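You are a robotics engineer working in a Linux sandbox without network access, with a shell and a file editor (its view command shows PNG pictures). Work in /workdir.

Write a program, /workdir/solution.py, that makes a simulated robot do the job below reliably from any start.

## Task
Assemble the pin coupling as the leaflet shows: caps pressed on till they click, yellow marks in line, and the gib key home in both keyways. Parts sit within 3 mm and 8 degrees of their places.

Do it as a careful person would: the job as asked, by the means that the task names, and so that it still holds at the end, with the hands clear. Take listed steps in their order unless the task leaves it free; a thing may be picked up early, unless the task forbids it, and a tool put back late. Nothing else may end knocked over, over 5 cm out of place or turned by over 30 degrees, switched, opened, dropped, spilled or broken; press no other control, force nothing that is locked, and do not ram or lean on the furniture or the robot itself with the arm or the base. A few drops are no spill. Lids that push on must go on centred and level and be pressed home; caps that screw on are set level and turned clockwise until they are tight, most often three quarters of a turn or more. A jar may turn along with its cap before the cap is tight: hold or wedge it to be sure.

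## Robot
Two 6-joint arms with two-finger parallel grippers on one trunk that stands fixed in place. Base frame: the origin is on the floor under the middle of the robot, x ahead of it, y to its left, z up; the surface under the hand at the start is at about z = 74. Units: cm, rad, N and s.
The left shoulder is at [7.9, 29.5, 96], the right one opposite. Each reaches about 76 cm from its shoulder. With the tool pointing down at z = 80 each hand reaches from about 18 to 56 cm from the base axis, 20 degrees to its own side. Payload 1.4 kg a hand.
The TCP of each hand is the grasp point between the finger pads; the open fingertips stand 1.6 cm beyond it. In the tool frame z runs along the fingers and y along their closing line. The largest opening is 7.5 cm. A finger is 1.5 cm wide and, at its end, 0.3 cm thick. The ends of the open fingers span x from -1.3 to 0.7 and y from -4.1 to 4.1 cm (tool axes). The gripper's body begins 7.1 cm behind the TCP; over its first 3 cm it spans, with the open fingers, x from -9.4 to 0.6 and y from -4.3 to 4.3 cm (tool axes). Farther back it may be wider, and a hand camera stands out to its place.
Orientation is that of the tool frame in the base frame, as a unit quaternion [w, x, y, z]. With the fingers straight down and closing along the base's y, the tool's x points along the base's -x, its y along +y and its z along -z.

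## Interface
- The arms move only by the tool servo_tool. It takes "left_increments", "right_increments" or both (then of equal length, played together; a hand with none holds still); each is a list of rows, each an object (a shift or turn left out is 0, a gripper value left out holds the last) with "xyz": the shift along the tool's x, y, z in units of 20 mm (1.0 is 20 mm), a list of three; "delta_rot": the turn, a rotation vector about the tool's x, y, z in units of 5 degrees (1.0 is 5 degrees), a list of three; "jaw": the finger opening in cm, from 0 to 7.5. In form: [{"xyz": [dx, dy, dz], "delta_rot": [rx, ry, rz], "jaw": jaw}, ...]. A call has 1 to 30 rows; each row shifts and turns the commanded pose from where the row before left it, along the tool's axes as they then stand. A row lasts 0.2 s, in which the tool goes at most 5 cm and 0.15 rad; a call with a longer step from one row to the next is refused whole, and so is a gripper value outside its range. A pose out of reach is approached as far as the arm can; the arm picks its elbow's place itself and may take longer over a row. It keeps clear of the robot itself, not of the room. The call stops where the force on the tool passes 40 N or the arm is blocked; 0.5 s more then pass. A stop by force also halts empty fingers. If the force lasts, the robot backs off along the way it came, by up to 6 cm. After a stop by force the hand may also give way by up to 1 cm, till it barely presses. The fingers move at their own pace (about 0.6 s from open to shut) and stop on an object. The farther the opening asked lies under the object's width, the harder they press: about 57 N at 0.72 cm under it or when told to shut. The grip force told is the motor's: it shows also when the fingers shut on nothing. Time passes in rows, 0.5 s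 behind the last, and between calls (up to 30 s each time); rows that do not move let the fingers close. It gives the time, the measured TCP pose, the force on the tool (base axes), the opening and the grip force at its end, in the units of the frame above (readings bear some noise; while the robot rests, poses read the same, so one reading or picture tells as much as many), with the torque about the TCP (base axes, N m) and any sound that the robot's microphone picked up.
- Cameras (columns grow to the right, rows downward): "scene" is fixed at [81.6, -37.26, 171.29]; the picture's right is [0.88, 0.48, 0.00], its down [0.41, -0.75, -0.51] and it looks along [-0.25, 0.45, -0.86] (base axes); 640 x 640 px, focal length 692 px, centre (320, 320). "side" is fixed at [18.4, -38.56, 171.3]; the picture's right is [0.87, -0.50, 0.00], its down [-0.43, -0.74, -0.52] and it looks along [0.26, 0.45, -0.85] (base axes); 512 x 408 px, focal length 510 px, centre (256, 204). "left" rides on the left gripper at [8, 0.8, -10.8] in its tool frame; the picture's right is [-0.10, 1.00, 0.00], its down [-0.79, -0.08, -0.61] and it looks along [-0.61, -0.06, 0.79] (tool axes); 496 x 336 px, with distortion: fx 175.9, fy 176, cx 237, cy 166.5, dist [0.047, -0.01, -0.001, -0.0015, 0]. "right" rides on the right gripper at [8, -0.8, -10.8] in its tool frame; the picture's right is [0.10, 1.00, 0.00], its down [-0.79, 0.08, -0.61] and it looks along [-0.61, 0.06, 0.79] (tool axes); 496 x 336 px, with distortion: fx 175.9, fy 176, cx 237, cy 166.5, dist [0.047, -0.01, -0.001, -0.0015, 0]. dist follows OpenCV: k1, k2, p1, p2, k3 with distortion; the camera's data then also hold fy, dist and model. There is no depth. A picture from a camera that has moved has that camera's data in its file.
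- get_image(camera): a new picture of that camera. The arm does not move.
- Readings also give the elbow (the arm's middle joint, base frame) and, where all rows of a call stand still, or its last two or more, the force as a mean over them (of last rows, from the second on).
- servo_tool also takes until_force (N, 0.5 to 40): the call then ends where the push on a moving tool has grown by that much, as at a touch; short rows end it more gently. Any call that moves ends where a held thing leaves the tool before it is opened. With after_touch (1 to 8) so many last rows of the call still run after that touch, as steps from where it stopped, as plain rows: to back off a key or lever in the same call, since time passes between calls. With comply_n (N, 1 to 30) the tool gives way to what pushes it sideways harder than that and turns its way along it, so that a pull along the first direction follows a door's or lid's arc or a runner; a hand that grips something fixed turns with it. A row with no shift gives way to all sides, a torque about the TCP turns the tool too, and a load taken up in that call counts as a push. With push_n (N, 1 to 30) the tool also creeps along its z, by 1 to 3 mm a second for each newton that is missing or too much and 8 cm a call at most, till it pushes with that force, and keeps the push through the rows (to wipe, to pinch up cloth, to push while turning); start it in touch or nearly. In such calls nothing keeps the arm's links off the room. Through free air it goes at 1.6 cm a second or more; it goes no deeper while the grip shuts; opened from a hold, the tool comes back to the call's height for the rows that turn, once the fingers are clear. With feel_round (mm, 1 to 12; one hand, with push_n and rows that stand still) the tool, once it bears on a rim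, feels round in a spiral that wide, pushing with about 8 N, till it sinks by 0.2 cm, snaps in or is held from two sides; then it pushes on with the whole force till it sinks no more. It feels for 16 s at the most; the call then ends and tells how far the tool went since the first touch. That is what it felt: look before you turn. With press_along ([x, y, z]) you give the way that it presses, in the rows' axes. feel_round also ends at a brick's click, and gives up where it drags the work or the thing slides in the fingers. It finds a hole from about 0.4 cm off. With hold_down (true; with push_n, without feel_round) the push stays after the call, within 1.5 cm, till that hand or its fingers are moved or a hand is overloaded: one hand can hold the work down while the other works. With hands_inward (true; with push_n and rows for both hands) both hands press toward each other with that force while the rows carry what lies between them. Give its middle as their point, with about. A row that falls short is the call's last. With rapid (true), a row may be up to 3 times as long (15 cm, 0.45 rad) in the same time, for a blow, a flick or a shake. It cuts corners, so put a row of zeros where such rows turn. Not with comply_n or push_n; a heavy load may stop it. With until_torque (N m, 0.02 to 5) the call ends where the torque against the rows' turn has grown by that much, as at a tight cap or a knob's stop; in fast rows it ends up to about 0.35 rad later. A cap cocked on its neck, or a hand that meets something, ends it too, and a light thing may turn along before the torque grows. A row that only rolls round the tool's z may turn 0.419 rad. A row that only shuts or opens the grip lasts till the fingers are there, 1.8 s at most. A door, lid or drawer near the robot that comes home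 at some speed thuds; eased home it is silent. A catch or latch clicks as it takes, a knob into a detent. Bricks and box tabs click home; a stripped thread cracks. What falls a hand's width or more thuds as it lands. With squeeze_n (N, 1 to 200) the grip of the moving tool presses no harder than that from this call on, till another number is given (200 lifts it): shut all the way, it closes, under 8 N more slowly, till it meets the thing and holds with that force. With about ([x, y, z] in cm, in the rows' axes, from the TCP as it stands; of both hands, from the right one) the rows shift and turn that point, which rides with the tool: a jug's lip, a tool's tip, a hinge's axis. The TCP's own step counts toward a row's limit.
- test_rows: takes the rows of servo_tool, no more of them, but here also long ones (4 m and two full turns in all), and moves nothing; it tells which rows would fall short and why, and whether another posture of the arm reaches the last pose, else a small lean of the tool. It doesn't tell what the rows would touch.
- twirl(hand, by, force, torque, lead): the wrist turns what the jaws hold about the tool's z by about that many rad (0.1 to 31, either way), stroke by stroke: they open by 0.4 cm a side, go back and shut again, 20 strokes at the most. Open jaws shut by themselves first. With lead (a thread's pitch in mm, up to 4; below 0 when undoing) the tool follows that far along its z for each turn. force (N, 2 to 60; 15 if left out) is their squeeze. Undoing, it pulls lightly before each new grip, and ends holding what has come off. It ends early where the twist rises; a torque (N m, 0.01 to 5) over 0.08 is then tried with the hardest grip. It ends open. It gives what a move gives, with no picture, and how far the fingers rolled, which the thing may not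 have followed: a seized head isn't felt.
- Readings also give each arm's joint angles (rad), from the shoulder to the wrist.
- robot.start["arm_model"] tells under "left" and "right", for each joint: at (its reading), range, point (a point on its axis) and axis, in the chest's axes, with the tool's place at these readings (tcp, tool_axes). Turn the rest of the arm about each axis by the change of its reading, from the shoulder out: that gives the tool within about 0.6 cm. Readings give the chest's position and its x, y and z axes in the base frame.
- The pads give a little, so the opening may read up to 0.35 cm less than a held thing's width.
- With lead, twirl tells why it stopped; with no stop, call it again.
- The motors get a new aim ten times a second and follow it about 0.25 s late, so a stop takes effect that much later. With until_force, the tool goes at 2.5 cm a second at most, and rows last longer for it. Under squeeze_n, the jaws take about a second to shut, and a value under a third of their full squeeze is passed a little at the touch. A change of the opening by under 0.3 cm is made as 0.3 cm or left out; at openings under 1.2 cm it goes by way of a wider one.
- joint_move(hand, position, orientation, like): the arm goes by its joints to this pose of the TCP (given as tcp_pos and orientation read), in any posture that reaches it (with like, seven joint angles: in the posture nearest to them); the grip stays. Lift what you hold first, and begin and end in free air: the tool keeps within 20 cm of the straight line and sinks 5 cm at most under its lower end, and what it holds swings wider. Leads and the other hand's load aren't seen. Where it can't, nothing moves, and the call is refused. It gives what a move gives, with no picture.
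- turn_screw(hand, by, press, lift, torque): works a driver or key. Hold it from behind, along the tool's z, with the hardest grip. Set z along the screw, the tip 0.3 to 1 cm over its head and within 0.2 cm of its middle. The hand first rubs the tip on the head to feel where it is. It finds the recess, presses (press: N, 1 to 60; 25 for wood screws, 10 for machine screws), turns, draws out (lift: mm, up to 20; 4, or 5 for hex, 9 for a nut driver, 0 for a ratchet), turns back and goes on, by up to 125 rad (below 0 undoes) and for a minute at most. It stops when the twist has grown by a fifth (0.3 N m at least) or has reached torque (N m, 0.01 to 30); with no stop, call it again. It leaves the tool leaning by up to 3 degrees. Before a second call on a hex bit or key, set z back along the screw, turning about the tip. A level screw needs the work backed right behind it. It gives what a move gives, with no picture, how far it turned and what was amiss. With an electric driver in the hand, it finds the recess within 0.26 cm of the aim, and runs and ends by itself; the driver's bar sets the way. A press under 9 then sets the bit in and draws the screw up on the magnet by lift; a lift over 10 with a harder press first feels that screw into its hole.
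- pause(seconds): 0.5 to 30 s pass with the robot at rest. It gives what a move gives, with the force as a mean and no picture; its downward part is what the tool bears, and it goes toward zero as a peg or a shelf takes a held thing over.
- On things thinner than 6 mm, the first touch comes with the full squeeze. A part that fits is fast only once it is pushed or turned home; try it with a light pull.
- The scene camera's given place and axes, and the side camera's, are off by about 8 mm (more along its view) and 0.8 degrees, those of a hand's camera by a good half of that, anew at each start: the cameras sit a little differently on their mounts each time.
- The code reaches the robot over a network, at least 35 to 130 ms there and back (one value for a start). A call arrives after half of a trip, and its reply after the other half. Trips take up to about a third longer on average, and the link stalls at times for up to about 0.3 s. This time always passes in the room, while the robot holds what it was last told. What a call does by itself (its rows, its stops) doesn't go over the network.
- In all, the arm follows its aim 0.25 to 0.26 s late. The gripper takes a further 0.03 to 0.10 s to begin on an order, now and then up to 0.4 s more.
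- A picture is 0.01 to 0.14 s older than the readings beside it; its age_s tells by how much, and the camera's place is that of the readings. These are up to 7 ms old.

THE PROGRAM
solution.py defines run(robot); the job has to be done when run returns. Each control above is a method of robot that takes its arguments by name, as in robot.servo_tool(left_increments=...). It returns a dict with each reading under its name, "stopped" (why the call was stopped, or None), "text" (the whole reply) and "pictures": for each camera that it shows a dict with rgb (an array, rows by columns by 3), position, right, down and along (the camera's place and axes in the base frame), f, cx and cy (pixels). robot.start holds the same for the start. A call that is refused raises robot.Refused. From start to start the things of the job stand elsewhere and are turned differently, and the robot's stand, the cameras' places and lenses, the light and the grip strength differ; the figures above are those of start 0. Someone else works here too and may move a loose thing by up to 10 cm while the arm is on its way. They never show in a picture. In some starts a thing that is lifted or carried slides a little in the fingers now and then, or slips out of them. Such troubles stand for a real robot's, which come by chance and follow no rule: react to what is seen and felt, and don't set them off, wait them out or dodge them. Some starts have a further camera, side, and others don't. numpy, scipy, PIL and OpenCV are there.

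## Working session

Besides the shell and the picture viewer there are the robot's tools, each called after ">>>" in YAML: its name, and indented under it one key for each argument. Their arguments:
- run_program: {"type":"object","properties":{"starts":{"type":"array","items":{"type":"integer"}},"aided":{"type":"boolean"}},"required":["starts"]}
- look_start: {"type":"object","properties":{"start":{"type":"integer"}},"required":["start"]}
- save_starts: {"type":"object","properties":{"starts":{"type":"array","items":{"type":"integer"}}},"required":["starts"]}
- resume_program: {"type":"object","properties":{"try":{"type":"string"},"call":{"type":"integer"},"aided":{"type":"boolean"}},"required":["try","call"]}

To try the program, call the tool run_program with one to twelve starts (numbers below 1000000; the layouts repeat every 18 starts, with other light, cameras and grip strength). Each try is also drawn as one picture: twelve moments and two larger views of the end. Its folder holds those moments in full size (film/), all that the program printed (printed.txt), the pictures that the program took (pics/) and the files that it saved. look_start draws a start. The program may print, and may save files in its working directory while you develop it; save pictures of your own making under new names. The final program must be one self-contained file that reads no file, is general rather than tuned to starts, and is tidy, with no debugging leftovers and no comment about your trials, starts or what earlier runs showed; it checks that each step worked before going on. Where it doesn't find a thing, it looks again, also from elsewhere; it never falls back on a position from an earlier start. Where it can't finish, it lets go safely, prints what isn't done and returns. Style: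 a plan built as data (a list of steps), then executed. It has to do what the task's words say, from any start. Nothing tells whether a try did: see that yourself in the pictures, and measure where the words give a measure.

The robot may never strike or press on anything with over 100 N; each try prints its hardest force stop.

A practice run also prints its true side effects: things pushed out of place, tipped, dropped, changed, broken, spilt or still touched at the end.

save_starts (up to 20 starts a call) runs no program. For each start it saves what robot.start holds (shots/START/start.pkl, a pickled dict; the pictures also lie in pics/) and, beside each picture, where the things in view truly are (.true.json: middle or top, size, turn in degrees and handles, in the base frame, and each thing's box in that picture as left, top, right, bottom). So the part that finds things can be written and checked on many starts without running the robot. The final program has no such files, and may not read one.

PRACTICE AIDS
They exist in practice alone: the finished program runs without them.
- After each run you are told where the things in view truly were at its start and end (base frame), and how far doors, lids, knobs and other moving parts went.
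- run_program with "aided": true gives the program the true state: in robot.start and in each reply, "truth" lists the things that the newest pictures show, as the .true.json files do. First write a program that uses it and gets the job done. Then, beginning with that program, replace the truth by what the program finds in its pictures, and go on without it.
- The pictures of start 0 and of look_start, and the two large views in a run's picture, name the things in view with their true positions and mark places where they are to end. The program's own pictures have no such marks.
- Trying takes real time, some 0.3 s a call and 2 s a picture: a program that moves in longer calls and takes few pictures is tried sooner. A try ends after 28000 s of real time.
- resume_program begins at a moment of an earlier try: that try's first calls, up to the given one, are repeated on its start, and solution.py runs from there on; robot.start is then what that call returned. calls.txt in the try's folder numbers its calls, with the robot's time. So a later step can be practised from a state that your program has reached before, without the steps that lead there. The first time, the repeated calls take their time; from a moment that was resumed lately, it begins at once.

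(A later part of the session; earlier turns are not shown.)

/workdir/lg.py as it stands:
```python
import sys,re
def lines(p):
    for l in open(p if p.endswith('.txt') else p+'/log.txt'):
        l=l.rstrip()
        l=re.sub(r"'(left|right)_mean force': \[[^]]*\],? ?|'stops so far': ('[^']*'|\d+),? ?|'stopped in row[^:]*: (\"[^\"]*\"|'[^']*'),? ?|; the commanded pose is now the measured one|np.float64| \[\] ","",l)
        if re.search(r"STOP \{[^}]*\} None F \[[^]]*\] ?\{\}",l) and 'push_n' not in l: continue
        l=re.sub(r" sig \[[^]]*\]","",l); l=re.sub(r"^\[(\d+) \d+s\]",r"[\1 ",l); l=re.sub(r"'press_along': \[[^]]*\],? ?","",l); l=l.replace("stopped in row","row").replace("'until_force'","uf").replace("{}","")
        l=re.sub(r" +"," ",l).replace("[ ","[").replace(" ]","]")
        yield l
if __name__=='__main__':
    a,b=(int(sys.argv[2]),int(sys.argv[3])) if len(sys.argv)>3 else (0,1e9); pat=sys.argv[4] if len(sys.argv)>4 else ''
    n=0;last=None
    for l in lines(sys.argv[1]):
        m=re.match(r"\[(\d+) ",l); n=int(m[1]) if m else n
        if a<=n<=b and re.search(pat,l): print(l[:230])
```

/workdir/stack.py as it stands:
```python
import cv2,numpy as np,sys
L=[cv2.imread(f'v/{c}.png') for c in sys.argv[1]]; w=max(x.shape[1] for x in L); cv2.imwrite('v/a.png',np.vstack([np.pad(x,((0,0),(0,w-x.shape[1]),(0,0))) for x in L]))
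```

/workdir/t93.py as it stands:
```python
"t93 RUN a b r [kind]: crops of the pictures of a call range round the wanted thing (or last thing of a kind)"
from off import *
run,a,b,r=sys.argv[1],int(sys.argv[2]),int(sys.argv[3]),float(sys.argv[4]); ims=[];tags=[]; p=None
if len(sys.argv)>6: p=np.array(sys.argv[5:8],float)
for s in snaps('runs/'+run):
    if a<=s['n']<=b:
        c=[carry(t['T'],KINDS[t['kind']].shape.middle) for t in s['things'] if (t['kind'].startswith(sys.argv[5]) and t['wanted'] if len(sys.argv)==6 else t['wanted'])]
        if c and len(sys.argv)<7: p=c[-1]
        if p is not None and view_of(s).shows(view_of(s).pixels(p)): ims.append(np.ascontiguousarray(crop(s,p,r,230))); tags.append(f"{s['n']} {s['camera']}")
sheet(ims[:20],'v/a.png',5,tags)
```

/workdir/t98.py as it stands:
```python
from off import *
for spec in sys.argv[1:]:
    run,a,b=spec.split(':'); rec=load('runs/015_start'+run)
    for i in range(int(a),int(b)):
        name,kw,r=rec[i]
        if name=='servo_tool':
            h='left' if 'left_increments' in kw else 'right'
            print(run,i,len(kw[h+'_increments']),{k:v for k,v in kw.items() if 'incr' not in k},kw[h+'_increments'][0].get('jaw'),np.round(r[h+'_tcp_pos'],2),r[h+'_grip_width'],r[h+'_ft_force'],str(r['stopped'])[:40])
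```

>>> run_program:
  starts: [108,109,110,111,112,113,114,115,116,118,120,123]
  aided: true

```text
start 108: the program ran to its end; ended at 1480 s after 1038 calls; force stops 0; side effects: none; picture: runs/016_start108/film.png
truly, at the start (base frame, cm): drive pin middle [50.2, 20.7, 76.2], turned 7.0 degrees; brass pin washer middle [46.9, 43.9, 76.2], turned -93.0 degrees; rubber buffer middle [64.2, 5.7, 74.8], turned -58.0 degrees; drive pin middle [37.8, 54.4, 76.2], turned -46.0 degrees; brass pin washer middle [46.6, 39.1, 76.2], turned -93.0 degrees; rubber buffer middle [49.4, -28.3, 74.8], turned 151.0 degrees; drive pin middle [39.2, 22.4, 76.2], turned -52.0 degrees; brass pin washer middle [46.4, 34.3, 76.2], turned -93.0 degrees; rubber buffer middle [59.6, -5.2, 74.8], turned 113.0 degrees; drive pin middle [43.5, 16.4, 76.2], turned -126.0 degrees; brass pin washer middle [46.1, 29.5, 76.2], turned -93.0 degrees; rubber buffer middle [48.1, -9.7, 74.8], turned 7.0 degrees; centring piece middle [64.9, 24.8, 75.1], turned 125.0 degrees; upper coupling half middle [64.4, -18.6, 75.7], turned 171.0 degrees; keywayed shaft middle [49.3, 57.2, 77.1], turned 2.0 degrees; gib key middle [56.8, 32.4, 76.5], turned -99.0 degrees
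truly, at the end (base frame, cm): drive pin middle [32.4, 9.1, 74.7], turned -133.0 degrees; brass pin washer middle [46.9, 43.9, 76.2], turned -92.0 degrees; rubber buffer middle [31.9, -7.0, 74.8], turned -112.0 degrees; brass pin washer middle [46.6, 39.1, 76.2], turned -92.0 degrees; rubber buffer middle [49.4, -28.3, 74.8], turned 151.0 degrees; drive pin middle [39.2, 22.4, 76.2], turned -52.0 degrees; rubber buffer middle [53.4, 6.7, 80.9], turned 26.0 degrees; upper coupling half middle [51.0, 9.1, 81.9], turned -90.0 degrees; keywayed shaft middle [51.0, 9.1, 83.9], turned -94.0 degrees; gib key middle [51.0, 7.7, 83.0], turned -92.0 degrees; red retaining cap middle [53.4, 6.6, 82.3], turned -85.0 degrees; red retaining cap middle [44.8, -19.3, 74.5], turned -91.0 degrees; red retaining cap middle [32.2, 20.4, 74.5], turned 2.0 degrees; red retaining cap middle [53.4, 11.4, 82.3], turned -143.0 degrees; pin block middle [38.1, 35.6, 75.0], turned -91.0 degrees; washer rail middle [46.5, 36.7, 75.2], turned -92.0 degrees
the pin isn't where it was
the upper half left the fingers
the shaft isn't where it was
the shaft isn't where it was
The coupling is assembled.

start 109: the program ran to its end; ended at 1317 s after 918 calls; force stops 0; side effects: none; picture: runs/016_start109/film.png
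truly, at the start (base frame, cm): drive pin middle [29.3, 29.2, 76.2], turned 81.0 degrees; brass pin washer middle [47.7, 34.2, 76.2], turned -102.0 degrees; rubber buffer middle [34.2, -19.4, 74.8], turned -138.0 degrees; drive pin middle [62.2, 3.0, 76.2], turned 83.0 degrees; brass pin washer middle [46.7, 29.5, 76.2], turned -102.0 degrees; rubber buffer middle [67.7, 2.8, 74.8], turned 179.0 degrees; drive pin middle [41.6, 8.7, 76.2], turned 162.0 degrees; brass pin washer middle [45.7, 24.8, 76.2], turned -102.0 degrees; rubber buffer middle [40.8, -23.4, 74.8], turned -127.0 degrees; drive pin middle [58.8, 1.7, 74.8], turned -122.0 degrees; brass pin washer middle [44.8, 20.1, 76.2], turned -102.0 degrees; rubber buffer middle [32.6, -23.8, 74.8], turned 88.0 degrees; centring piece middle [55.2, 19.8, 75.1], turned 152.0 degrees; upper coupling half middle [49.4, -13.8, 75.7], turned 68.0 degrees; keywayed shaft middle [65.5, 42.7, 77.1], turned -138.0 degrees; gib key middle [59.9, 22.2, 76.5], turned -88.0 degrees
truly, at the end (base frame, cm): drive pin middle [29.3, 29.2, 76.2], turned 81.0 degrees; brass pin washer middle [47.7, 34.2, 76.2], turned -102.0 degrees; rubber buffer middle [34.2, -19.5, 74.8], turned -139.0 degrees; brass pin washer middle [46.7, 29.5, 76.2], turned -102.0 degrees; rubber buffer middle [53.4, 6.5, 80.9], turned -59.0 degrees; rubber buffer middle [53.4, 1.7, 80.9], turned -140.0 degrees; drive pin middle [32.3, -29.5, 76.2], turned -123.0 degrees; rubber buffer middle [32.6, -23.8, 74.8], turned 88.0 degrees; upper coupling half middle [51.0, 4.1, 81.9], turned -90.0 degrees; keywayed shaft middle [51.0, 4.1, 83.9], turned -92.0 degrees; gib key middle [51.0, 2.7, 83.0], turned -88.0 degrees; red retaining cap middle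 [34.5, -38.5, 74.5], turned -81.0 degrees; red retaining cap middle [53.4, 6.5, 82.3], turned 157.0 degrees; red retaining cap middle [53.4, 1.6, 82.3], turned 2.0 degrees; red retaining cap middle [41.3, -5.3, 74.5], turned 155.0 degrees; pin block middle [38.0, 31.1, 75.0], turned -90.0 degrees
the pin left the fingers
the shaft left the fingers
The coupling is assembled.

start 110: the program ran to its end; ended at 1227 s after 880 calls; force stops 0; side effects: none; picture: runs/016_start110/film.png
truly, at the start (base frame, cm): drive pin middle [58.6, -6.1, 76.2], turned -134.0 degrees; brass pin washer middle [39.4, 27.2, 76.2], turned -85.0 degrees; rubber buffer middle [53.7, 5.2, 74.8], turned -130.0 degrees; drive pin middle [46.2, 4.6, 76.2], turned -156.0 degrees; brass pin washer middle [39.8, 22.4, 76.2], turned -85.0 degrees; rubber buffer middle [36.1, -4.9, 74.8], turned 32.0 degrees; drive pin middle [60.1, 23.0, 76.2], turned -34.0 degrees; brass pin washer middle [40.3, 17.6, 76.2], turned -85.0 degrees; rubber buffer middle [53.9, -44.6, 74.8], turned 145.0 degrees; drive pin middle [60.1, 5.5, 76.2], turned -39.0 degrees; brass pin washer middle [40.7, 12.9, 76.2], turned -85.0 degrees; rubber buffer middle [34.2, -48.9, 74.8], turned -142.0 degrees; centring piece middle [49.1, 10.7, 75.1], turned -34.0 degrees; upper coupling half middle [34.1, -21.8, 75.7], turned 179.0 degrees; keywayed shaft middle [39.3, 2.7, 77.1], turned 25.0 degrees; gib key middle [53.4, 12.7, 76.5], turned -92.0 degrees
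truly, at the end (base frame, cm): brass pin washer middle [39.4, 27.2, 76.2], turned -85.0 degrees; rubber buffer middle [48.5, -8.4, 80.9], turned -36.0 degrees; drive pin middle [32.3, 3.8, 74.7], turned -113.0 degrees; brass pin washer middle [39.8, 22.4, 76.2], turned -85.0 degrees; rubber buffer middle [48.5, -3.6, 80.9], turned 18.0 degrees; drive pin middle [60.1, 23.0, 76.2], turned -34.0 degrees; rubber buffer middle [53.9, -44.6, 74.8], turned 145.0 degrees; rubber buffer middle [34.2, -48.9, 74.8], turned -142.0 degrees; upper coupling half middle [46.1, -6.0, 81.9], turned -90.0 degrees; keywayed shaft middle [46.1, -6.0, 83.9], turned -91.0 degrees; gib key middle [46.1, -7.4, 83.0], turned -91.0 degrees; red retaining cap middle [48.4, -8.4, 82.3], turned -82.0 degrees; red retaining cap middle [40.2, -42.1, 74.5], turned -12.0 degrees; red retaining cap middle [33.4, -10.6, 74.5], turned -150.0 degrees; red retaining cap middle [48.4, -3.6, 82.3], turned 146.0 degrees; pin block middle [33.0, 21.0, 75.0], turned -90.0 degrees
the washer isn't where it was
The coupling is assembled.

start 111: the program ran to its end; ended at 2064 s after 1288 calls; force stops 0; side effects: none; picture: runs/016_start111/film.png
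truly, at the start (base frame, cm): drive pin middle [43.6, 11.6, 76.2], turned 29.0 degrees; brass pin washer middle [49.5, 27.4, 76.2], turned -93.0 degrees; rubber buffer middle [34.3, -25.3, 74.8], turned -138.0 degrees; drive pin middle [34.7, 0.8, 76.2], turned 91.0 degrees; brass pin washer middle [49.2, 22.6, 76.2], turned -93.0 degrees; rubber buffer middle [54.7, -42.9, 74.8], turned -160.0 degrees; drive pin middle [68.2, 20.7, 76.2], turned 169.0 degrees; brass pin washer middle [49.0, 17.8, 76.2], turned -93.0 degrees; rubber buffer middle [48.8, -22.7, 74.8], turned -117.0 degrees; drive pin middle [39.2, -22.0, 76.2], turned -147.0 degrees; brass pin washer middle [48.7, 13.0, 76.2], turned -93.0 degrees; rubber buffer middle [33.3, -38.9, 74.8], turned 68.0 degrees; centring piece middle [66.5, 2.2, 75.1], turned 161.0 degrees; upper coupling half middle [60.6, -28.7, 75.7], turned -48.0 degrees; keywayed shaft middle [69.3, 15.5, 77.1], turned 87.0 degrees; gib key middle [56.1, 8.4, 76.5], turned -94.0 degrees
truly, at the end (base frame, cm): rubber buffer middle [53.4, -13.5, 80.9], turned -138.0 degrees; drive pin middle [31.9, -11.7, 74.7], turned 112.0 degrees; brass pin washer middle [49.2, 22.6, 76.2], turned -93.0 degrees; rubber buffer middle [54.7, -42.9, 74.8], turned -160.0 degrees; drive pin middle [68.2, 20.7, 76.2], turned 169.0 degrees; brass pin washer middle [48.9, 17.8, 76.2], turned -93.0 degrees; rubber buffer middle [53.4, -8.6, 80.9], turned -110.0 degrees; rubber buffer middle [33.3, -38.9, 74.8], turned 68.0 degrees; centring piece middle [66.5, 2.2, 75.1], turned 161.0 degrees; upper coupling half middle [51.0, -11.0, 80.9], turned -91.0 degrees; keywayed shaft middle [51.0, -11.0, 80.9], turned -92.0 degrees; gib key middle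 [51.0, -12.4, 82.0], turned -90.0 degrees; red retaining cap middle [38.7, -35.7, 74.5], turned -178.0 degrees; red retaining cap middle [32.1, 0.2, 74.5], turned 96.0 degrees; red retaining cap middle [53.4, -13.4, 82.3], turned 160.0 degrees; red retaining cap middle [53.4, -8.6, 82.3], turned -25.0 degrees
the centring piece isn't where it was
the washer isn't where it was
the washer isn't where it was
the shaft hasn't stayed in its place
the gib key doesn't go in
the gib key hasn't stayed in its place
Not done: centring piece, shaft, gib key

start 112: the program ran to its end; ended at 1257 s after 897 calls; force stops 0; side effects: none; picture: runs/016_start112/film.png
truly, at the start (base frame, cm): drive pin middle [43.3, 7.3, 75.0], turned 130.0 degrees; brass pin washer middle [49.6, 21.8, 76.2], turned -99.0 degrees; rubber buffer middle [38.4, -45.6, 74.8], turned -146.0 degrees; drive pin middle [45.3, -13.0, 77.0], turned -85.0 degrees; brass pin washer middle [48.8, 17.1, 76.2], turned -99.0 degrees; rubber buffer middle [38.9, -52.5, 74.8], turned 26.0 degrees; drive pin middle [37.0, -5.9, 76.2], turned -26.0 degrees; brass pin washer middle [48.1, 12.3, 76.2], turned -99.0 degrees; rubber buffer middle [62.4, -12.9, 74.8], turned 121.0 degrees; drive pin middle [41.1, -5.5, 76.2], turned -58.0 degrees; brass pin washer middle [47.4, 7.6, 76.2], turned -99.0 degrees; rubber buffer middle [64.1, -36.5, 74.8], turned -54.0 degrees; centring piece middle [46.1, -3.4, 75.1], turned -41.0 degrees; upper coupling half middle [47.4, -39.2, 75.7], turned 10.0 degrees; keywayed shaft middle [64.6, 1.6, 77.1], turned 174.0 degrees; gib key middle [57.5, 12.5, 76.5], turned -90.0 degrees
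truly, at the end (base frame, cm): drive pin middle [43.3, 7.3, 75.0], turned 131.0 degrees; brass pin washer middle [49.5, 21.8, 76.2], turned -99.0 degrees; rubber buffer middle [38.4, -45.6, 74.8], turned -146.0 degrees; brass pin washer middle [48.8, 17.1, 76.2], turned -99.0 degrees; rubber buffer middle [38.9, -52.5, 74.8], turned 26.0 degrees; drive pin middle [37.0, -5.9, 76.2], turned -26.0 degrees; rubber buffer middle [53.3, -8.6, 80.9], turned 143.0 degrees; rubber buffer middle [53.4, -13.4, 80.9], turned -51.0 degrees; upper coupling half middle [50.9, -11.0, 81.9], turned -90.0 degrees; keywayed shaft middle [50.9, -11.0, 83.9], turned -92.0 degrees; gib key middle [50.9, -12.4, 83.0], turned -89.0 degrees; red retaining cap middle [40.6, -29.6, 74.5], turned 106.0 degrees; red retaining cap middle [32.2, -8.4, 74.5], turned -5.0 degrees; red retaining cap middle [53.4, -13.4, 82.3], turned 157.0 degrees; red retaining cap middle [53.4, -8.6, 82.3], turned 54.0 degrees; pin block middle [38.5, 13.9, 75.0], turned -90.0 degrees
the fingers missed the pin
The coupling is assembled.

start 113: the program ran to its end; ended at 1577 s after 1003 calls; force stops 0; side effects: none; picture: runs/016_start113/film.png
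truly, at the start (base frame, cm): drive pin middle [64.3, 13.4, 76.2], turned -71.0 degrees; brass pin washer middle [38.0, 28.2, 76.2], turned -90.0 degrees; rubber buffer middle [21.7, -3.4, 74.8], turned 32.0 degrees; drive pin middle [34.2, 6.3, 76.2], turned -21.0 degrees; brass pin washer middle [38.0, 23.4, 76.2], turned -90.0 degrees; rubber buffer middle [21.7, -41.5, 74.8], turned -23.0 degrees; drive pin middle [21.7, 20.9, 76.2], turned 27.0 degrees; brass pin washer middle [38.0, 18.6, 76.2], turned -90.0 degrees; rubber buffer middle [43.6, -32.0, 74.8], turned -60.0 degrees; drive pin middle [54.8, 30.4, 76.2], turned -124.0 degrees; brass pin washer middle [38.0, 13.8, 76.2], turned -90.0 degrees; rubber buffer middle [29.3, -11.1, 74.8], turned 101.0 degrees; centring piece middle [28.8, 5.8, 75.1], turned -173.0 degrees; upper coupling half middle [32.7, -21.5, 75.7], turned 29.0 degrees; keywayed shaft middle [49.5, -0.4, 77.1], turned -7.0 degrees; gib key middle [45.8, 14.0, 76.5], turned -88.0 degrees
truly, at the end (base frame, cm): brass pin washer middle [38.0, 28.2, 76.2], turned -91.0 degrees; rubber buffer middle [21.7, -3.4, 74.8], turned 32.0 degrees; brass pin washer middle [37.9, 23.4, 76.2], turned -90.0 degrees; rubber buffer middle [21.7, -41.5, 74.8], turned -23.0 degrees; drive pin middle [21.7, 20.9, 76.2], turned 27.0 degrees; rubber buffer middle [43.4, -8.4, 80.9], turned -78.0 degrees; drive pin middle [54.8, 30.4, 76.2], turned -124.0 degrees; rubber buffer middle [43.4, -3.6, 80.9], turned -8.0 degrees; upper coupling half middle [41.0, -5.9, 81.9], turned -90.0 degrees; keywayed shaft middle [41.0, -5.9, 83.9], turned -91.0 degrees; gib key middle [41.0, -7.3, 83.0], turned -90.0 degrees; red retaining cap middle [37.5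, -32.9, 74.5], turned 157.0 degrees; red retaining cap middle [43.4, -8.4, 82.3], turned -23.0 degrees; red retaining cap middle [43.4, -3.6, 82.3], turned 132.0 degrees; red retaining cap middle [51.7, -32.8, 74.5], turned 111.0 degrees; pin block middle [28.0, 20.9, 75.0], turned -91.0 degrees
the fingers missed the buffer
the shaft isn't where it was
The coupling is assembled.

start 114: the program ran to its end; ended at 1309 s after 982 calls; force stops 0; side effects: none; picture: runs/016_start114/film.png
truly, at the start (base frame, cm): drive pin middle [69.8, 10.8, 76.2], turned -125.0 degrees; brass pin washer middle [52.2, 24.6, 76.2], turned -88.0 degrees; rubber buffer middle [41.7, -37.6, 74.8], turned 179.0 degrees; drive pin middle [49.2, 30.7, 76.2], turned 22.0 degrees; brass pin washer middle [52.3, 19.8, 76.2], turned -88.0 degrees; rubber buffer middle [46.3, -26.1, 74.8], turned 162.0 degrees; drive pin middle [42.5, 9.7, 76.2], turned 26.0 degrees; brass pin washer middle [52.5, 15.0, 76.2], turned -88.0 degrees; rubber buffer middle [38.5, -12.9, 74.8], turned -69.0 degrees; drive pin middle [40.0, -6.8, 76.2], turned -150.0 degrees; brass pin washer middle [52.6, 10.2, 76.2], turned -88.0 degrees; rubber buffer middle [54.9, -27.2, 74.8], turned -131.0 degrees; centring piece middle [50.5, 39.0, 75.1], turned -105.0 degrees; upper coupling half middle [60.9, -17.4, 75.7], turned -151.0 degrees; keywayed shaft middle [51.9, 44.7, 77.1], turned 10.0 degrees; gib key middle [63.0, 24.6, 76.5], turned -82.0 degrees
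truly, at the end (base frame, cm): brass pin washer middle [52.2, 24.6, 76.2], turned -88.0 degrees; rubber buffer middle [41.7, -37.6, 74.8], turned 179.0 degrees; drive pin middle [49.2, 30.7, 76.2], turned 22.0 degrees; brass pin washer middle [52.3, 19.8, 76.2], turned -88.0 degrees; rubber buffer middle [46.3, -26.1, 74.8], turned 162.0 degrees; drive pin middle [46.8, -1.9, 74.7], turned 58.0 degrees; rubber buffer middle [58.4, 1.5, 80.9], turned -71.0 degrees; rubber buffer middle [58.4, -3.3, 80.9], turned -131.0 degrees; upper coupling half middle [56.0, -0.9, 81.9], turned -89.0 degrees; keywayed shaft middle [56.0, -0.9, 83.9], turned -92.0 degrees; gib key middle [56.0, -2.3, 83.0], turned -90.0 degrees; red retaining cap middle [63.0, -27.4, 74.5], turned 7.0 degrees; red retaining cap middle [58.4, 1.5, 82.3], turned -83.0 degrees; red retaining cap middle [58.4, -3.3, 82.3], turned 97.0 degrees; red retaining cap middle [55.7, -38.9, 74.5], turned 156.0 degrees; pin block middle [43.0, 25.9, 75.0], turned -90.0 degrees
the centring piece left the fingers
the pin left the fingers
The coupling is assembled.

start 115: the program ran to its end; ended at 1248 s after 895 calls; force stops 0; side effects: none; picture: runs/016_start115/film.png
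truly, at the start (base frame, cm): drive pin middle [33.1, 25.9, 76.2], turned -53.0 degrees; brass pin washer middle [48.6, 25.8, 76.2], turned -86.0 degrees; rubber buffer middle [49.6, -0.3, 74.8], turned 48.0 degrees; drive pin middle [51.7, 4.9, 76.2], turned -104.0 degrees; brass pin washer middle [48.9, 21.0, 76.2], turned -86.0 degrees; rubber buffer middle [41.1, -13.6, 74.8], turned 69.0 degrees; drive pin middle [42.3, 23.5, 76.2], turned 142.0 degrees; brass pin washer middle [49.3, 16.3, 76.2], turned -86.0 degrees; rubber buffer middle [31.8, -36.4, 74.8], turned -88.0 degrees; drive pin middle [55.8, 27.8, 76.2], turned -74.0 degrees; brass pin washer middle [49.6, 11.5, 76.2], turned -86.0 degrees; rubber buffer middle [37.6, -19.3, 74.8], turned -122.0 degrees; centring piece middle [66.5, 24.7, 75.1], turned 24.0 degrees; upper coupling half middle [54.9, -49.5, 75.7], turned -100.0 degrees; keywayed shaft middle [61.6, -12.5, 77.1], turned -31.0 degrees; gib key middle [68.6, -2.5, 76.5], turned -78.0 degrees
truly, at the end (base frame, cm): drive pin middle [33.1, 25.9, 76.2], turned -53.0 degrees; brass pin washer middle [48.6, 25.8, 76.2], turned -86.0 degrees; rubber buffer middle [32.9, -0.4, 74.8], turned -164.0 degrees; rubber buffer middle [53.3, -8.6, 80.9], turned 70.0 degrees; brass pin washer middle [49.3, 16.3, 76.2], turned -86.0 degrees; rubber buffer middle [31.8, -36.4, 74.8], turned -88.0 degrees; drive pin middle [55.8, 27.8, 76.2], turned -74.0 degrees; rubber buffer middle [53.3, -13.4, 80.9], turned -135.0 degrees; upper coupling half middle [50.9, -11.0, 81.9], turned -90.0 degrees; keywayed shaft middle [50.9, -11.0, 83.9], turned -91.0 degrees; gib key middle [50.9, -12.4, 83.0], turned -87.0 degrees; red retaining cap middle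 [62.3, -39.2, 74.5], turned 19.0 degrees; red retaining cap middle [49.3, -26.0, 74.5], turned 37.0 degrees; red retaining cap middle [53.4, -13.4, 82.3], turned -179.0 degrees; red retaining cap middle [53.4, -8.6, 82.3], turned 132.0 degrees; pin block middle [38.0, 16.1, 75.0], turned -90.0 degrees
the washer isn't where it was
the shaft isn't where it was
The coupling is assembled.

start 116: the program ran to its end; ended at 1282 s after 878 calls; force stops 0; side effects: none; picture: runs/016_start116/film.png
truly, at the start (base frame, cm): drive pin middle [62.2, 22.7, 76.2], turned 61.0 degrees; brass pin washer middle [37.7, 17.3, 76.2], turned -101.0 degrees; rubber buffer middle [32.4, -36.4, 74.8], turned 95.0 degrees; drive pin middle [50.9, -10.8, 76.2], turned 90.0 degrees; brass pin washer middle [36.8, 12.6, 76.2], turned -101.0 degrees; rubber buffer middle [48.4, -32.0, 74.8], turned -106.0 degrees; drive pin middle [30.7, -10.1, 76.2], turned 142.0 degrees; brass pin washer middle [35.9, 7.9, 76.2], turned -101.0 degrees; rubber buffer middle [53.5, -27.9, 74.8], turned 19.0 degrees; drive pin middle [44.3, -21.0, 77.0], turned 12.0 degrees; brass pin washer middle [35.1, 3.1, 76.2], turned -101.0 degrees; rubber buffer middle [43.2, -38.4, 74.8], turned 16.0 degrees; centring piece middle [38.1, 23.8, 75.1], turned -169.0 degrees; upper coupling half middle [41.3, -55.8, 75.7], turned 107.0 degrees; keywayed shaft middle [43.1, 20.4, 77.1], turned 146.0 degrees; gib key middle [49.0, 4.2, 76.5], turned -90.0 degrees
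truly, at the end (base frame, cm): drive pin middle [62.2, 22.7, 76.2], turned 61.0 degrees; brass pin washer middle [38.2, 17.4, 76.2], turned -101.0 degrees; rubber buffer middle [32.4, -36.4, 74.8], turned 95.0 degrees; drive pin middle [27.7, 16.5, 78.2], turned 65.0 degrees; brass pin washer middle [37.1, 12.7, 76.2], turned -102.0 degrees; rubber buffer middle [43.4, -18.4, 80.9], turned -121.0 degrees; drive pin middle [43.4, -18.4, 80.2], turned 97.0 degrees; rubber buffer middle [43.5, -13.6, 80.9], turned 154.0 degrees; rubber buffer middle [43.2, -38.4, 74.8], turned 16.0 degrees; centring piece middle [41.0, -16.0, 79.7], turned -139.0 degrees; upper coupling half middle [41.1, -15.9, 81.9], turned -91.0 degrees; keywayed shaft middle [41.1, -15.9, 83.9], turned -92.0 degrees; gib key middle [41.1, -17.4, 83.0], turned -91.0 degrees; red retaining cap middle [43.4, -13.6, 82.3], turned -139.0 degrees; red retaining cap middle [24.2, -1.9, 74.5], turned -78.0 degrees; red retaining cap middle [43.4, -18.4, 82.3], turned -130.0 degrees
the pin hasn't stayed in its place
The coupling is assembled.

start 118: the program ran to its end; ended at 1402 s after 961 calls; force stops 0; side effects: none; picture: runs/016_start118/film.png
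truly, at the start (base frame, cm): drive pin middle [50.6, 8.4, 76.2], turned 64.0 degrees; brass pin washer middle [45.4, 36.8, 76.2], turned -92.0 degrees; rubber buffer middle [66.3, 9.1, 74.8], turned 34.0 degrees; drive pin middle [36.0, 7.7, 76.2], turned 38.0 degrees; brass pin washer middle [45.3, 32.0, 76.2], turned -92.0 degrees; rubber buffer middle [45.8, -41.9, 74.8], turned 7.0 degrees; drive pin middle [31.4, 21.8, 76.2], turned 22.0 degrees; brass pin washer middle [45.1, 27.2, 76.2], turned -92.0 degrees; rubber buffer middle [40.2, 4.5, 74.8], turned -70.0 degrees; drive pin middle [56.3, 39.3, 76.2], turned 107.0 degrees; brass pin washer middle [44.9, 22.4, 76.2], turned -92.0 degrees; rubber buffer middle [49.9, -20.4, 74.8], turned 32.0 degrees; centring piece middle [60.2, 19.6, 75.4], turned 46.0 degrees; upper coupling half middle [63.9, -14.7, 75.7], turned -17.0 degrees; keywayed shaft middle [53.0, 32.4, 77.1], turned -168.0 degrees; gib key middle [65.6, 17.4, 76.5], turned -67.0 degrees
truly, at the end (base frame, cm): brass pin washer middle [45.4, 36.8, 76.2], turned -92.0 degrees; rubber buffer middle [53.3, 1.4, 80.9], turned 35.0 degrees; brass pin washer middle [45.3, 32.0, 76.2], turned -92.0 degrees; rubber buffer middle [45.8, -41.9, 74.8], turned 7.0 degrees; drive pin middle [31.4, 21.8, 76.2], turned 22.0 degrees; rubber buffer middle [32.2, -0.2, 74.8], turned -87.0 degrees; drive pin middle [56.3, 39.3, 76.2], turned 107.0 degrees; rubber buffer middle [53.3, -3.4, 80.9], turned 19.0 degrees; upper coupling half middle [50.9, -1.0, 81.9], turned -90.0 degrees; keywayed shaft middle [51.0, -1.0, 83.9], turned -88.0 degrees; gib key middle [59.0, 13.6, 75.6], turned -79.0 degrees; red retaining cap middle [53.4, 1.4, 82.3],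 turned 114.0 degrees; red retaining cap middle [71.4, -26.4, 74.5], turned 65.0 degrees; red retaining cap middle [53.4, -3.4, 82.3], turned -70.0 degrees; red retaining cap middle [34.3, -22.9, 74.5], turned 91.0 degrees; pin block middle [38.0, 26.0, 75.0], turned -90.0 degrees
Not done: gib key

start 120: the program ran to its end; ended at 1263 s after 895 calls; force stops 0; side effects: none; picture: runs/016_start120/film.png
truly, at the start (base frame, cm): drive pin middle [76.8, 31.0, 76.2], turned 168.0 degrees; brass pin washer middle [50.1, 40.4, 76.2], turned -110.0 degrees; rubber buffer middle [43.6, 12.3, 74.8], turned -34.0 degrees; drive pin middle [59.3, 43.9, 76.2], turned -102.0 degrees; brass pin washer middle [48.4, 35.9, 76.2], turned -110.0 degrees; rubber buffer middle [39.9, -32.1, 74.8], turned -178.0 degrees; drive pin middle [41.2, 17.2, 76.2], turned -152.0 degrees; brass pin washer middle [46.8, 31.3, 76.2], turned -110.0 degrees; rubber buffer middle [59.0, -15.8, 74.8], turned -102.0 degrees; drive pin middle [32.2, 34.2, 76.2], turned -57.0 degrees; brass pin washer middle [45.2, 26.8, 76.2], turned -110.0 degrees; rubber buffer middle [40.2, 5.9, 74.8], turned 44.0 degrees; centring piece middle [52.7, 11.3, 75.4], turned -170.0 degrees; upper coupling half middle [47.9, -22.1, 75.7], turned 140.0 degrees; keywayed shaft middle [49.7, 51.2, 77.1], turned 92.0 degrees; gib key middle [62.7, 16.3, 76.5], turned -90.0 degrees
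truly, at the end (base frame, cm): brass pin washer middle [50.1, 40.4, 76.2], turned -110.0 degrees; rubber buffer middle [32.5, 7.3, 74.8], turned 138.0 degrees; brass pin washer middle [48.5, 35.9, 76.2], turned -110.0 degrees; rubber buffer middle [39.9, -32.1, 74.8], turned -178.0 degrees; drive pin middle [45.1, 14.9, 74.7], turned 96.0 degrees; rubber buffer middle [53.4, 1.6, 80.9], turned -116.0 degrees; drive pin middle [39.8, 17.7, 74.7], turned -1.0 degrees; rubber buffer middle [53.4, 6.4, 80.9], turned 72.0 degrees; upper coupling half middle [51.1, 4.1, 81.9], turned -90.0 degrees; keywayed shaft middle [51.1, 4.1, 83.9], turned -91.0 degrees; gib key middle [51.1, 2.7, 83.0], turned -89.0 degrees; red retaining cap middle [32.6, -0.2, 74.5], turned -178.0 degrees; red retaining cap middle [32.6, -8.1, 74.5], turned 71.0 degrees; red retaining cap middle [53.4, 1.6, 82.3], turned 143.0 degrees; red retaining cap middle [53.4, 6.4, 82.3], turned -173.0 degrees; pin block middle [38.1, 31.2, 75.0], turned -90.0 degrees
The coupling is assembled.

start 123: the program ran to its end; ended at 1221 s after 908 calls; force stops 0; side effects: none; picture: runs/016_start123/film.png
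truly, at the start (base frame, cm): drive pin middle [32.8, 11.5, 76.2], turned 66.0 degrees; brass pin washer middle [46.2, 37.3, 76.2], turned -88.0 degrees; rubber buffer middle [53.0, -12.9, 74.8], turned 126.0 degrees; drive pin middle [71.0, 38.1, 76.2], turned 46.0 degrees; brass pin washer middle [46.4, 32.5, 76.2], turned -88.0 degrees; rubber buffer middle [36.0, 2.5, 74.8], turned 16.0 degrees; drive pin middle [35.9, 38.9, 76.2], turned -129.0 degrees; brass pin washer middle [46.5, 27.7, 76.2], turned -88.0 degrees; rubber buffer middle [54.7, -18.9, 74.8], turned -88.0 degrees; drive pin middle [55.0, 8.7, 76.2], turned 101.0 degrees; brass pin washer middle [46.7, 22.9, 76.2], turned -88.0 degrees; rubber buffer middle [36.4, -28.0, 74.8], turned 88.0 degrees; centring piece middle [31.8, 31.9, 75.1], turned -88.0 degrees; upper coupling half middle [53.4, -28.4, 75.7], turned 9.0 degrees; keywayed shaft middle [53.1, 37.0, 77.1], turned -99.0 degrees; gib key middle [68.1, 18.6, 76.5], turned -55.0 degrees
truly, at the end (base frame, cm): brass pin washer middle [46.2, 37.3, 76.2], turned -88.0 degrees; rubber buffer middle [32.3, -5.1, 74.8], turned -57.0 degrees; drive pin middle [71.0, 38.1, 76.2], turned 46.0 degrees; brass pin washer middle [46.4, 32.5, 76.2], turned -88.0 degrees; rubber buffer middle [53.4, 1.5, 80.9], turned -2.0 degrees; drive pin middle [35.9, 38.9, 76.2], turned -129.0 degrees; rubber buffer middle [53.4, -3.3, 80.9], turned -92.0 degrees; rubber buffer middle [36.4, -28.0, 74.8], turned 88.0 degrees; upper coupling half middle [51.0, -0.9, 81.9], turned -90.0 degrees; keywayed shaft middle [51.1, -0.8, 83.9], turned -92.0 degrees; gib key middle [51.0, -2.3, 83.0], turned -92.0 degrees; red retaining cap middle [35.8, -31.8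, 74.5], turned -171.0 degrees; red retaining cap middle [53.4, 1.5, 82.3], turned -139.0 degrees; red retaining cap middle [48.1, -17.9, 74.5], turned -93.0 degrees; red retaining cap middle [53.4, -3.4, 82.3], turned -35.0 degrees; pin block middle [38.3, 26.4, 75.0], turned -92.0 degrees
the gib key left the fingers
The coupling is assembled.
```

```bash
cd /workdir; sed -i 's/015_start/016_start/' t97.py t98.py; S="108 109 110 111 112 113 114 115 116 118 120 123"; python3 -W ignore t97.py pin $S | cut -c1-700
```

```text
108 
  109 LAY az 0.57 109:pick(l t15 o2.4) putT STEP I(-0.15,1.37) 144:pickL(l t51 o2.4) put t-44 
  176 LAY az 0.57 176:pick(l t33 o2.4) putT STEP I(-0.15,1.59) 211:pickL(l t-5 o2.4) putT I(-0.15,1.59) 234:pickL(r t51 o3.07) 239!isn't where it was I(-0.15,1.49) 256:pick(l t25 o2.4) put t26
109 STEP I(-0.15,1.47) 87:pickL(l t33 o1.9) putT I(-0.15,1.55) 114:pickL(r t51 o3.07) 126!left fingers I(-0.15,1.42) 143:pick(l t40 o2.4) put t39 STEP 170:pickL(r t51 o2.4) putT 190:pick(l t25 o2.4) put t24
110 STEP I(-0.15,1.36) 96:pickL(l t25 o1.9) putT I(-0.15,1.23) 122:pick(r t33 o2.4) put t33 STEP 156:pick(l t33 o2.4) put t33
111 
  151 LAY az 0.57 151:pick(r t15 o2.4) putT STEP I(-0.15,1.44) 186:pickL(r t46 o2.4) put t-51 
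  218 LAY az 0.57 218:pick(l t33 o2.4) putT STEP I(-0.15,1.45) 253:pickL(r t-5 o2.4) putT I(-0.15,1.24) 277:pick(r t25 o2.4) put t24
112 STEP I(0.24,1.18) 102:pick(r t40 o2.4) 118!fingers missed I(1.,1.84) 125:pick(r t25 o2.4) put t25 STEP 159:pick(r t40 o2.4) put t39
113 
  85 LAY az 0.57 85:pick(r t40 o2.4) putT STEP I(-0.15,1.47) 121:pickL(r t51 o2.4) put t-45 
  153 LAY az 0.57 153:pick(l t40 o2.4) putT STEP I(-0.15,1.47) 188:pickL(l t25 o2.4) putT I(-0.15,1.49) 213:pickL(l t-5 o2.4) putT I(-0.15,1.35) 237:pickL(r t46 o2.4) put t-51
114 
  150 LAY az 0.57 150:pick(l t25 o2.4) putT STEP I(-0.15,1.41) 185:pickL(l t46 o2.4) put t-49 
  214 LAY az 0.57 214:pick(l t15 o2.4) putT STEP I(-0.15,1.43) 248:pickL(r t51 o3.07) 260!left fingers I(-0.15,1.4) 277:pick(l t46 o2.4) put t46 nocatch t46
115 
  91 LAY az 0.57 91:pick(r t55 o2.4) putT STEP I(-0.15,1.5) 125:pickL(l t25 o2.4) putT I(-0.15,1.53) 150:pickL(r t46 o2.4) put t-49 
  178 LAY az 0.57 178:pick(r t51 o2.4) putT STEP I(-0.15,1.43) 217:pickL(l t25 o2.4) putT I(-0.15,1.55) 242:pickL(r t46 o2.4) put t-49
116 
  92 LAY az 0.57 92:pick(r t-5 o2.4) putT STEP I(-0.15,1.47) 127:pickL(r t51 o2.4) put t-43 
  157 LAY az 0.57 157:pick(l t55 o2.4) putT STEP I(-0.15,1.4) 193:pickL(r t15 o2.4) putT I(-0.15,1.38) 219:pickL(l t46 o3.07) SLIP putR t-52 SLIP 257!hasn't stayed in its I(1.,1.61) 273:pick(r t15 o2.4) put t14
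118 
  84 LAY az 0.57 84:pick(l t25 o2.4) putT STEP I(-0.15,1.47) 119:pickL(l t46 o3.07) put t-50 
  147 LAY az 0.57 147:pick(l t15 o2.4) putT STEP I(-0.15,1.43) 182:pickL(l t46 o3.07) put t-53 nocatch t-51
120 
  90 LAY az 0.57 90:pick(l t40 o2.4) putT STEP 119:pick(l t55 o2.4) put t55 nocatch t55 
  161 LAY az 0.57 161:pick(l t-15 o2.4) putT STEP 189:pick(l t25 o2.4) put t24
123 STEP I- 93:pick(l t33 o2.4) put t32 
  121 LAY az 0.57 121:pick(l t-5 o2.4) putT STEP I(-0.15,1.32) 156:pickL(l t46 o2.4) put t-48
```

```bash
cd /workdir; python3 lg.py runs/016_start111 0 130 | cut -c1-260 | head -40; tail -32 runs/016_start118/log.txt | cut -c1-230
```

```text
[29 SEARCHED [('lower ', [51, -12], 1.8), ('upper ', [61, -29], 1.7), ('leafle', [73, -15], 1.7), ('pin ra', [38, 16], 1.9), ('washer', [49, 20], 1.8), ('key ra', [57, 15], 1.8), ('washer', [50, 22], 1.6), ('washer', [50, 27], 1.6
[29 LAY centring piece [61.92 -3.63 74.68] axis [0.45 -0.83 0.34]
[29 PICK centring piece [66.7 1.59 73.96] right tilt 51 head 15 open 3.4 cost 5.2
[31 confirm [66.73 1.46 73.9] rate/sur (0.62, 1.3)
[33 confirm [66.8 1.49 73.89] rate/sur (0.57, 0.7)
[45 TROUBLE the fingers missed the centring piece
[45 LAYFAIL Trouble('the fingers missed the centring piece')
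[45 STEP centring piece
[52 forget centring piece [66.93 1.54 73.86]
[52 INSPECTED None
[80 SEARCHED [('lower ', [51, -11], 1.8), ('upper ', [61, -29], 1.7), ('leafle', [73, -15], 1.7), ('pin ra', [38, 16], 2.0), ('washer', [49, 20], 2.0), ('key ra', [57, 15], 1.9), ('washer', [50, 22], 1.6), ('washer', [50, 27], 1.7
[108 SEARCHED [('lower ', [51, -11], 1.8), ('upper ', [61, -29], 1.7), ('leafle', [73, -15], 1.7), ('pin ra', [38, 16], 2.0), ('washer', [49, 20], 2.0), ('key ra', [57, 15], 1.9), ('washer', [50, 22], 1.5), ('washer', [50, 27], 1.
[828 1196s]   obs off [ 1.2  -0.65 35.66] lean 0.5 yaw -0.2 sig [0.2  0.15 0.17] low:0.70/0 upp:0.75/1 sha:0.63/1 | low:0.80/1 upp:0.63/0 sha:0.70/1
[831 1198s]   obs off [ 1.16  0.69 33.74] lean 0.7 yaw -0.5 sig [0.2  0.14 0.17] low:0.70/1 upp:0.75/1 sha:0.63/0 | low:0.80/1 upp:0.63/0 sha:0.71/2
[832 1202s]    STOP {'until_force': 8.0} stopped in row 15 (right hand): force F [4.9 4.9 4.1] [] {'stopped in row 15 (right hand)': "the force on the tool changed by as much as was asked; the commanded pose now lies on the row's 
[834 1202s]   obs off [ 0.09 -0.01  0.39] lean 0.3 yaw -0.3 sig [0.42 0.26 0.2 ] low:0.70/1 upp:0.71/1 sha:0.42/1 | low:0.80/1 upp:0.59/1 sha:0.40/0
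[834 1202s]  insert -> True {'feel': False}
[838 1206s]   obs off [ 0.37 -0.23 -0.06] lean 0.2 yaw 0.6 sig [0.2  0.19 0.21] low:0.68/1 upp:0.74/1 sha:0.60/0 | low:0.80/1 upp:0.61/0 sha:0.54/4
[838 1206s]  judge 1.58 [1.58, 1.57] at [-0.37  0.23 -0.06] lean 0
[840 1213s]   confirm [51.13 -0.84 80.81] rate/sur (0.52, 0.7) sig [0.21 0.23 0.3 ]
[840 1213s]  KEYWAY -89.4 base -89.7
[840 1213s] LAY gib key [58.55 14.22 78.81] axis [-0.81 -0.09  0.57]
[840 1213s] PICK gib key [65.69 18.15 74.53]  left tilt 39 head -39 open 3.1 cost 2.3
[842 1215s]   confirm [65.72 17.97 74.5 ] rate/sur (0.89, 1.0) sig [0.59 1.3  0.62]
[844 1216s]   confirm [65.75 17.98 74.52] rate/sur (0.86, 1.3) sig [0.53 1.01 0.49]
[849 1221s]  picked w 0.47 grip err mm/deg [ 0.   -0.45 -0.86  0.07 -0.    0.  ]
[851 1222s] PUT gib key [60.09 14.8  74.25] () None
[853 1226s]   obs off [ 3.5  -0.17 22.76] lean 0.6 yaw 0.1 sig [0.49 1.45 0.84] low:0.84/0 gib:0.99/2
[854 1230s]    STOP {'until_force': 8.0} stopped in row 13 (left hand): force F [ 1.9 -1.6 -2.7] [] {'stopped in row 13 (left hand)': "the force on the tool changed by as much as was asked; the commanded pose now lies on the row's
[855 1230s]   obs off [14.   -1.09 16.34] lean 5.5 yaw 1.2 sig [0.44 1.54 0.92] low:0.71/1 gib:0.96/0
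[857 1234s]   obs off [11.63 -3.44 16.03] lean 4.7 yaw 1.0 sig [0.44 1.52 0.91] low:0.67/6 gib:0.96/0
[857 1234s]  insert -> True {'feel': False}
[859 1236s]    forget gib key [61.26 14.46 74.25]
[860 1239s] LAID
[860 1239s] STEP gib key
[871 1260s]    forget key rack [63.08 24.03 74.04]
[871 1260s]  FOUND ('gib key', array([59.14, 13.79, 75.63]), 'axis', array([-0.79, -0.03, -0.61]), 1.5, [0.8, 0.53, 0.65])
[871 1260s] SEARCHED [('lower ', [51, -1], 1.8), ('leafle', [73, 8], 1.7), ('washer', [45, 30], 2.0), ('pin ra', [38, 26], 2.0), ('washer', [46, 37], 1.3), ('washer', [45, 32], 1.3), ('buffer', [46, -42], 1.9), ('cap', [72, -26], 
[877 1281s]    forget gib key [60.64 14.25 76.86]
[877 1281s]  INSPECTED ('gib key', array([59.13, 13.78, 75.58]), 'axis', array([-0.78,  0.01, -0.63]), 1.35, [0.48, 0.58, 0.74])
[905 1320s] SEARCHED [('lower ', [51, -1], 1.8), ('leafle', [73, 8], 1.7), ('washer', [45, 30], 2.0), ('pin ra', [38, 26], 2.0), ('washer', [46, 37], 1.4), ('washer', [45, 32], 1.4), ('buffer', [46, -42], 1.9), ('cap', [72, -26], 
[933 1360s] SEARCHED [('lower ', [51, -1], 1.8), ('leafle', [73, 8], 1.7), ('washer', [45, 30], 2.0), ('pin ra', [38, 26], 1.9), ('washer', [46, 37], 1.3), ('washer', [45, 32], 1.4), ('buffer', [46, -42], 1.9), ('cap', [72, -26], 
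[961 1401s] SEARCHED [('lower ', [51, -1], 1.8), ('leafle', [73, 8], 1.7), ('washer', [45, 30], 2.0), ('pin ra', [38, 26], 2.0), ('washer', [46, 37], 1.4), ('washer', [45, 32], 1.6), ('buffer', [46, -42], 1.9), ('cap', [72, -26], 
[961 1401s] FAILED gib key no gib key can be found or reached
```

```bash
cd /workdir; python3 lg.py runs/016_start111 33 46 | cut -c1-200 | head; python3 t93.py 016_start111 29 53 3.5 66.5 2.2 75.1 2>&1 | tail -2; cp v/a.png v/b.png;  python3 t93.py 016_start118 852 877 4 59 13.6 75.6 2>&1 | tail -2; python3 stack.py ba
```

```text
[33 confirm [66.8 1.49 73.89] rate/sur (0.57, 0.7)
[45 TROUBLE the fingers missed the centring piece
[45 LAYFAIL Trouble('the fingers missed the centring piece')
[45 STEP centring piece
```

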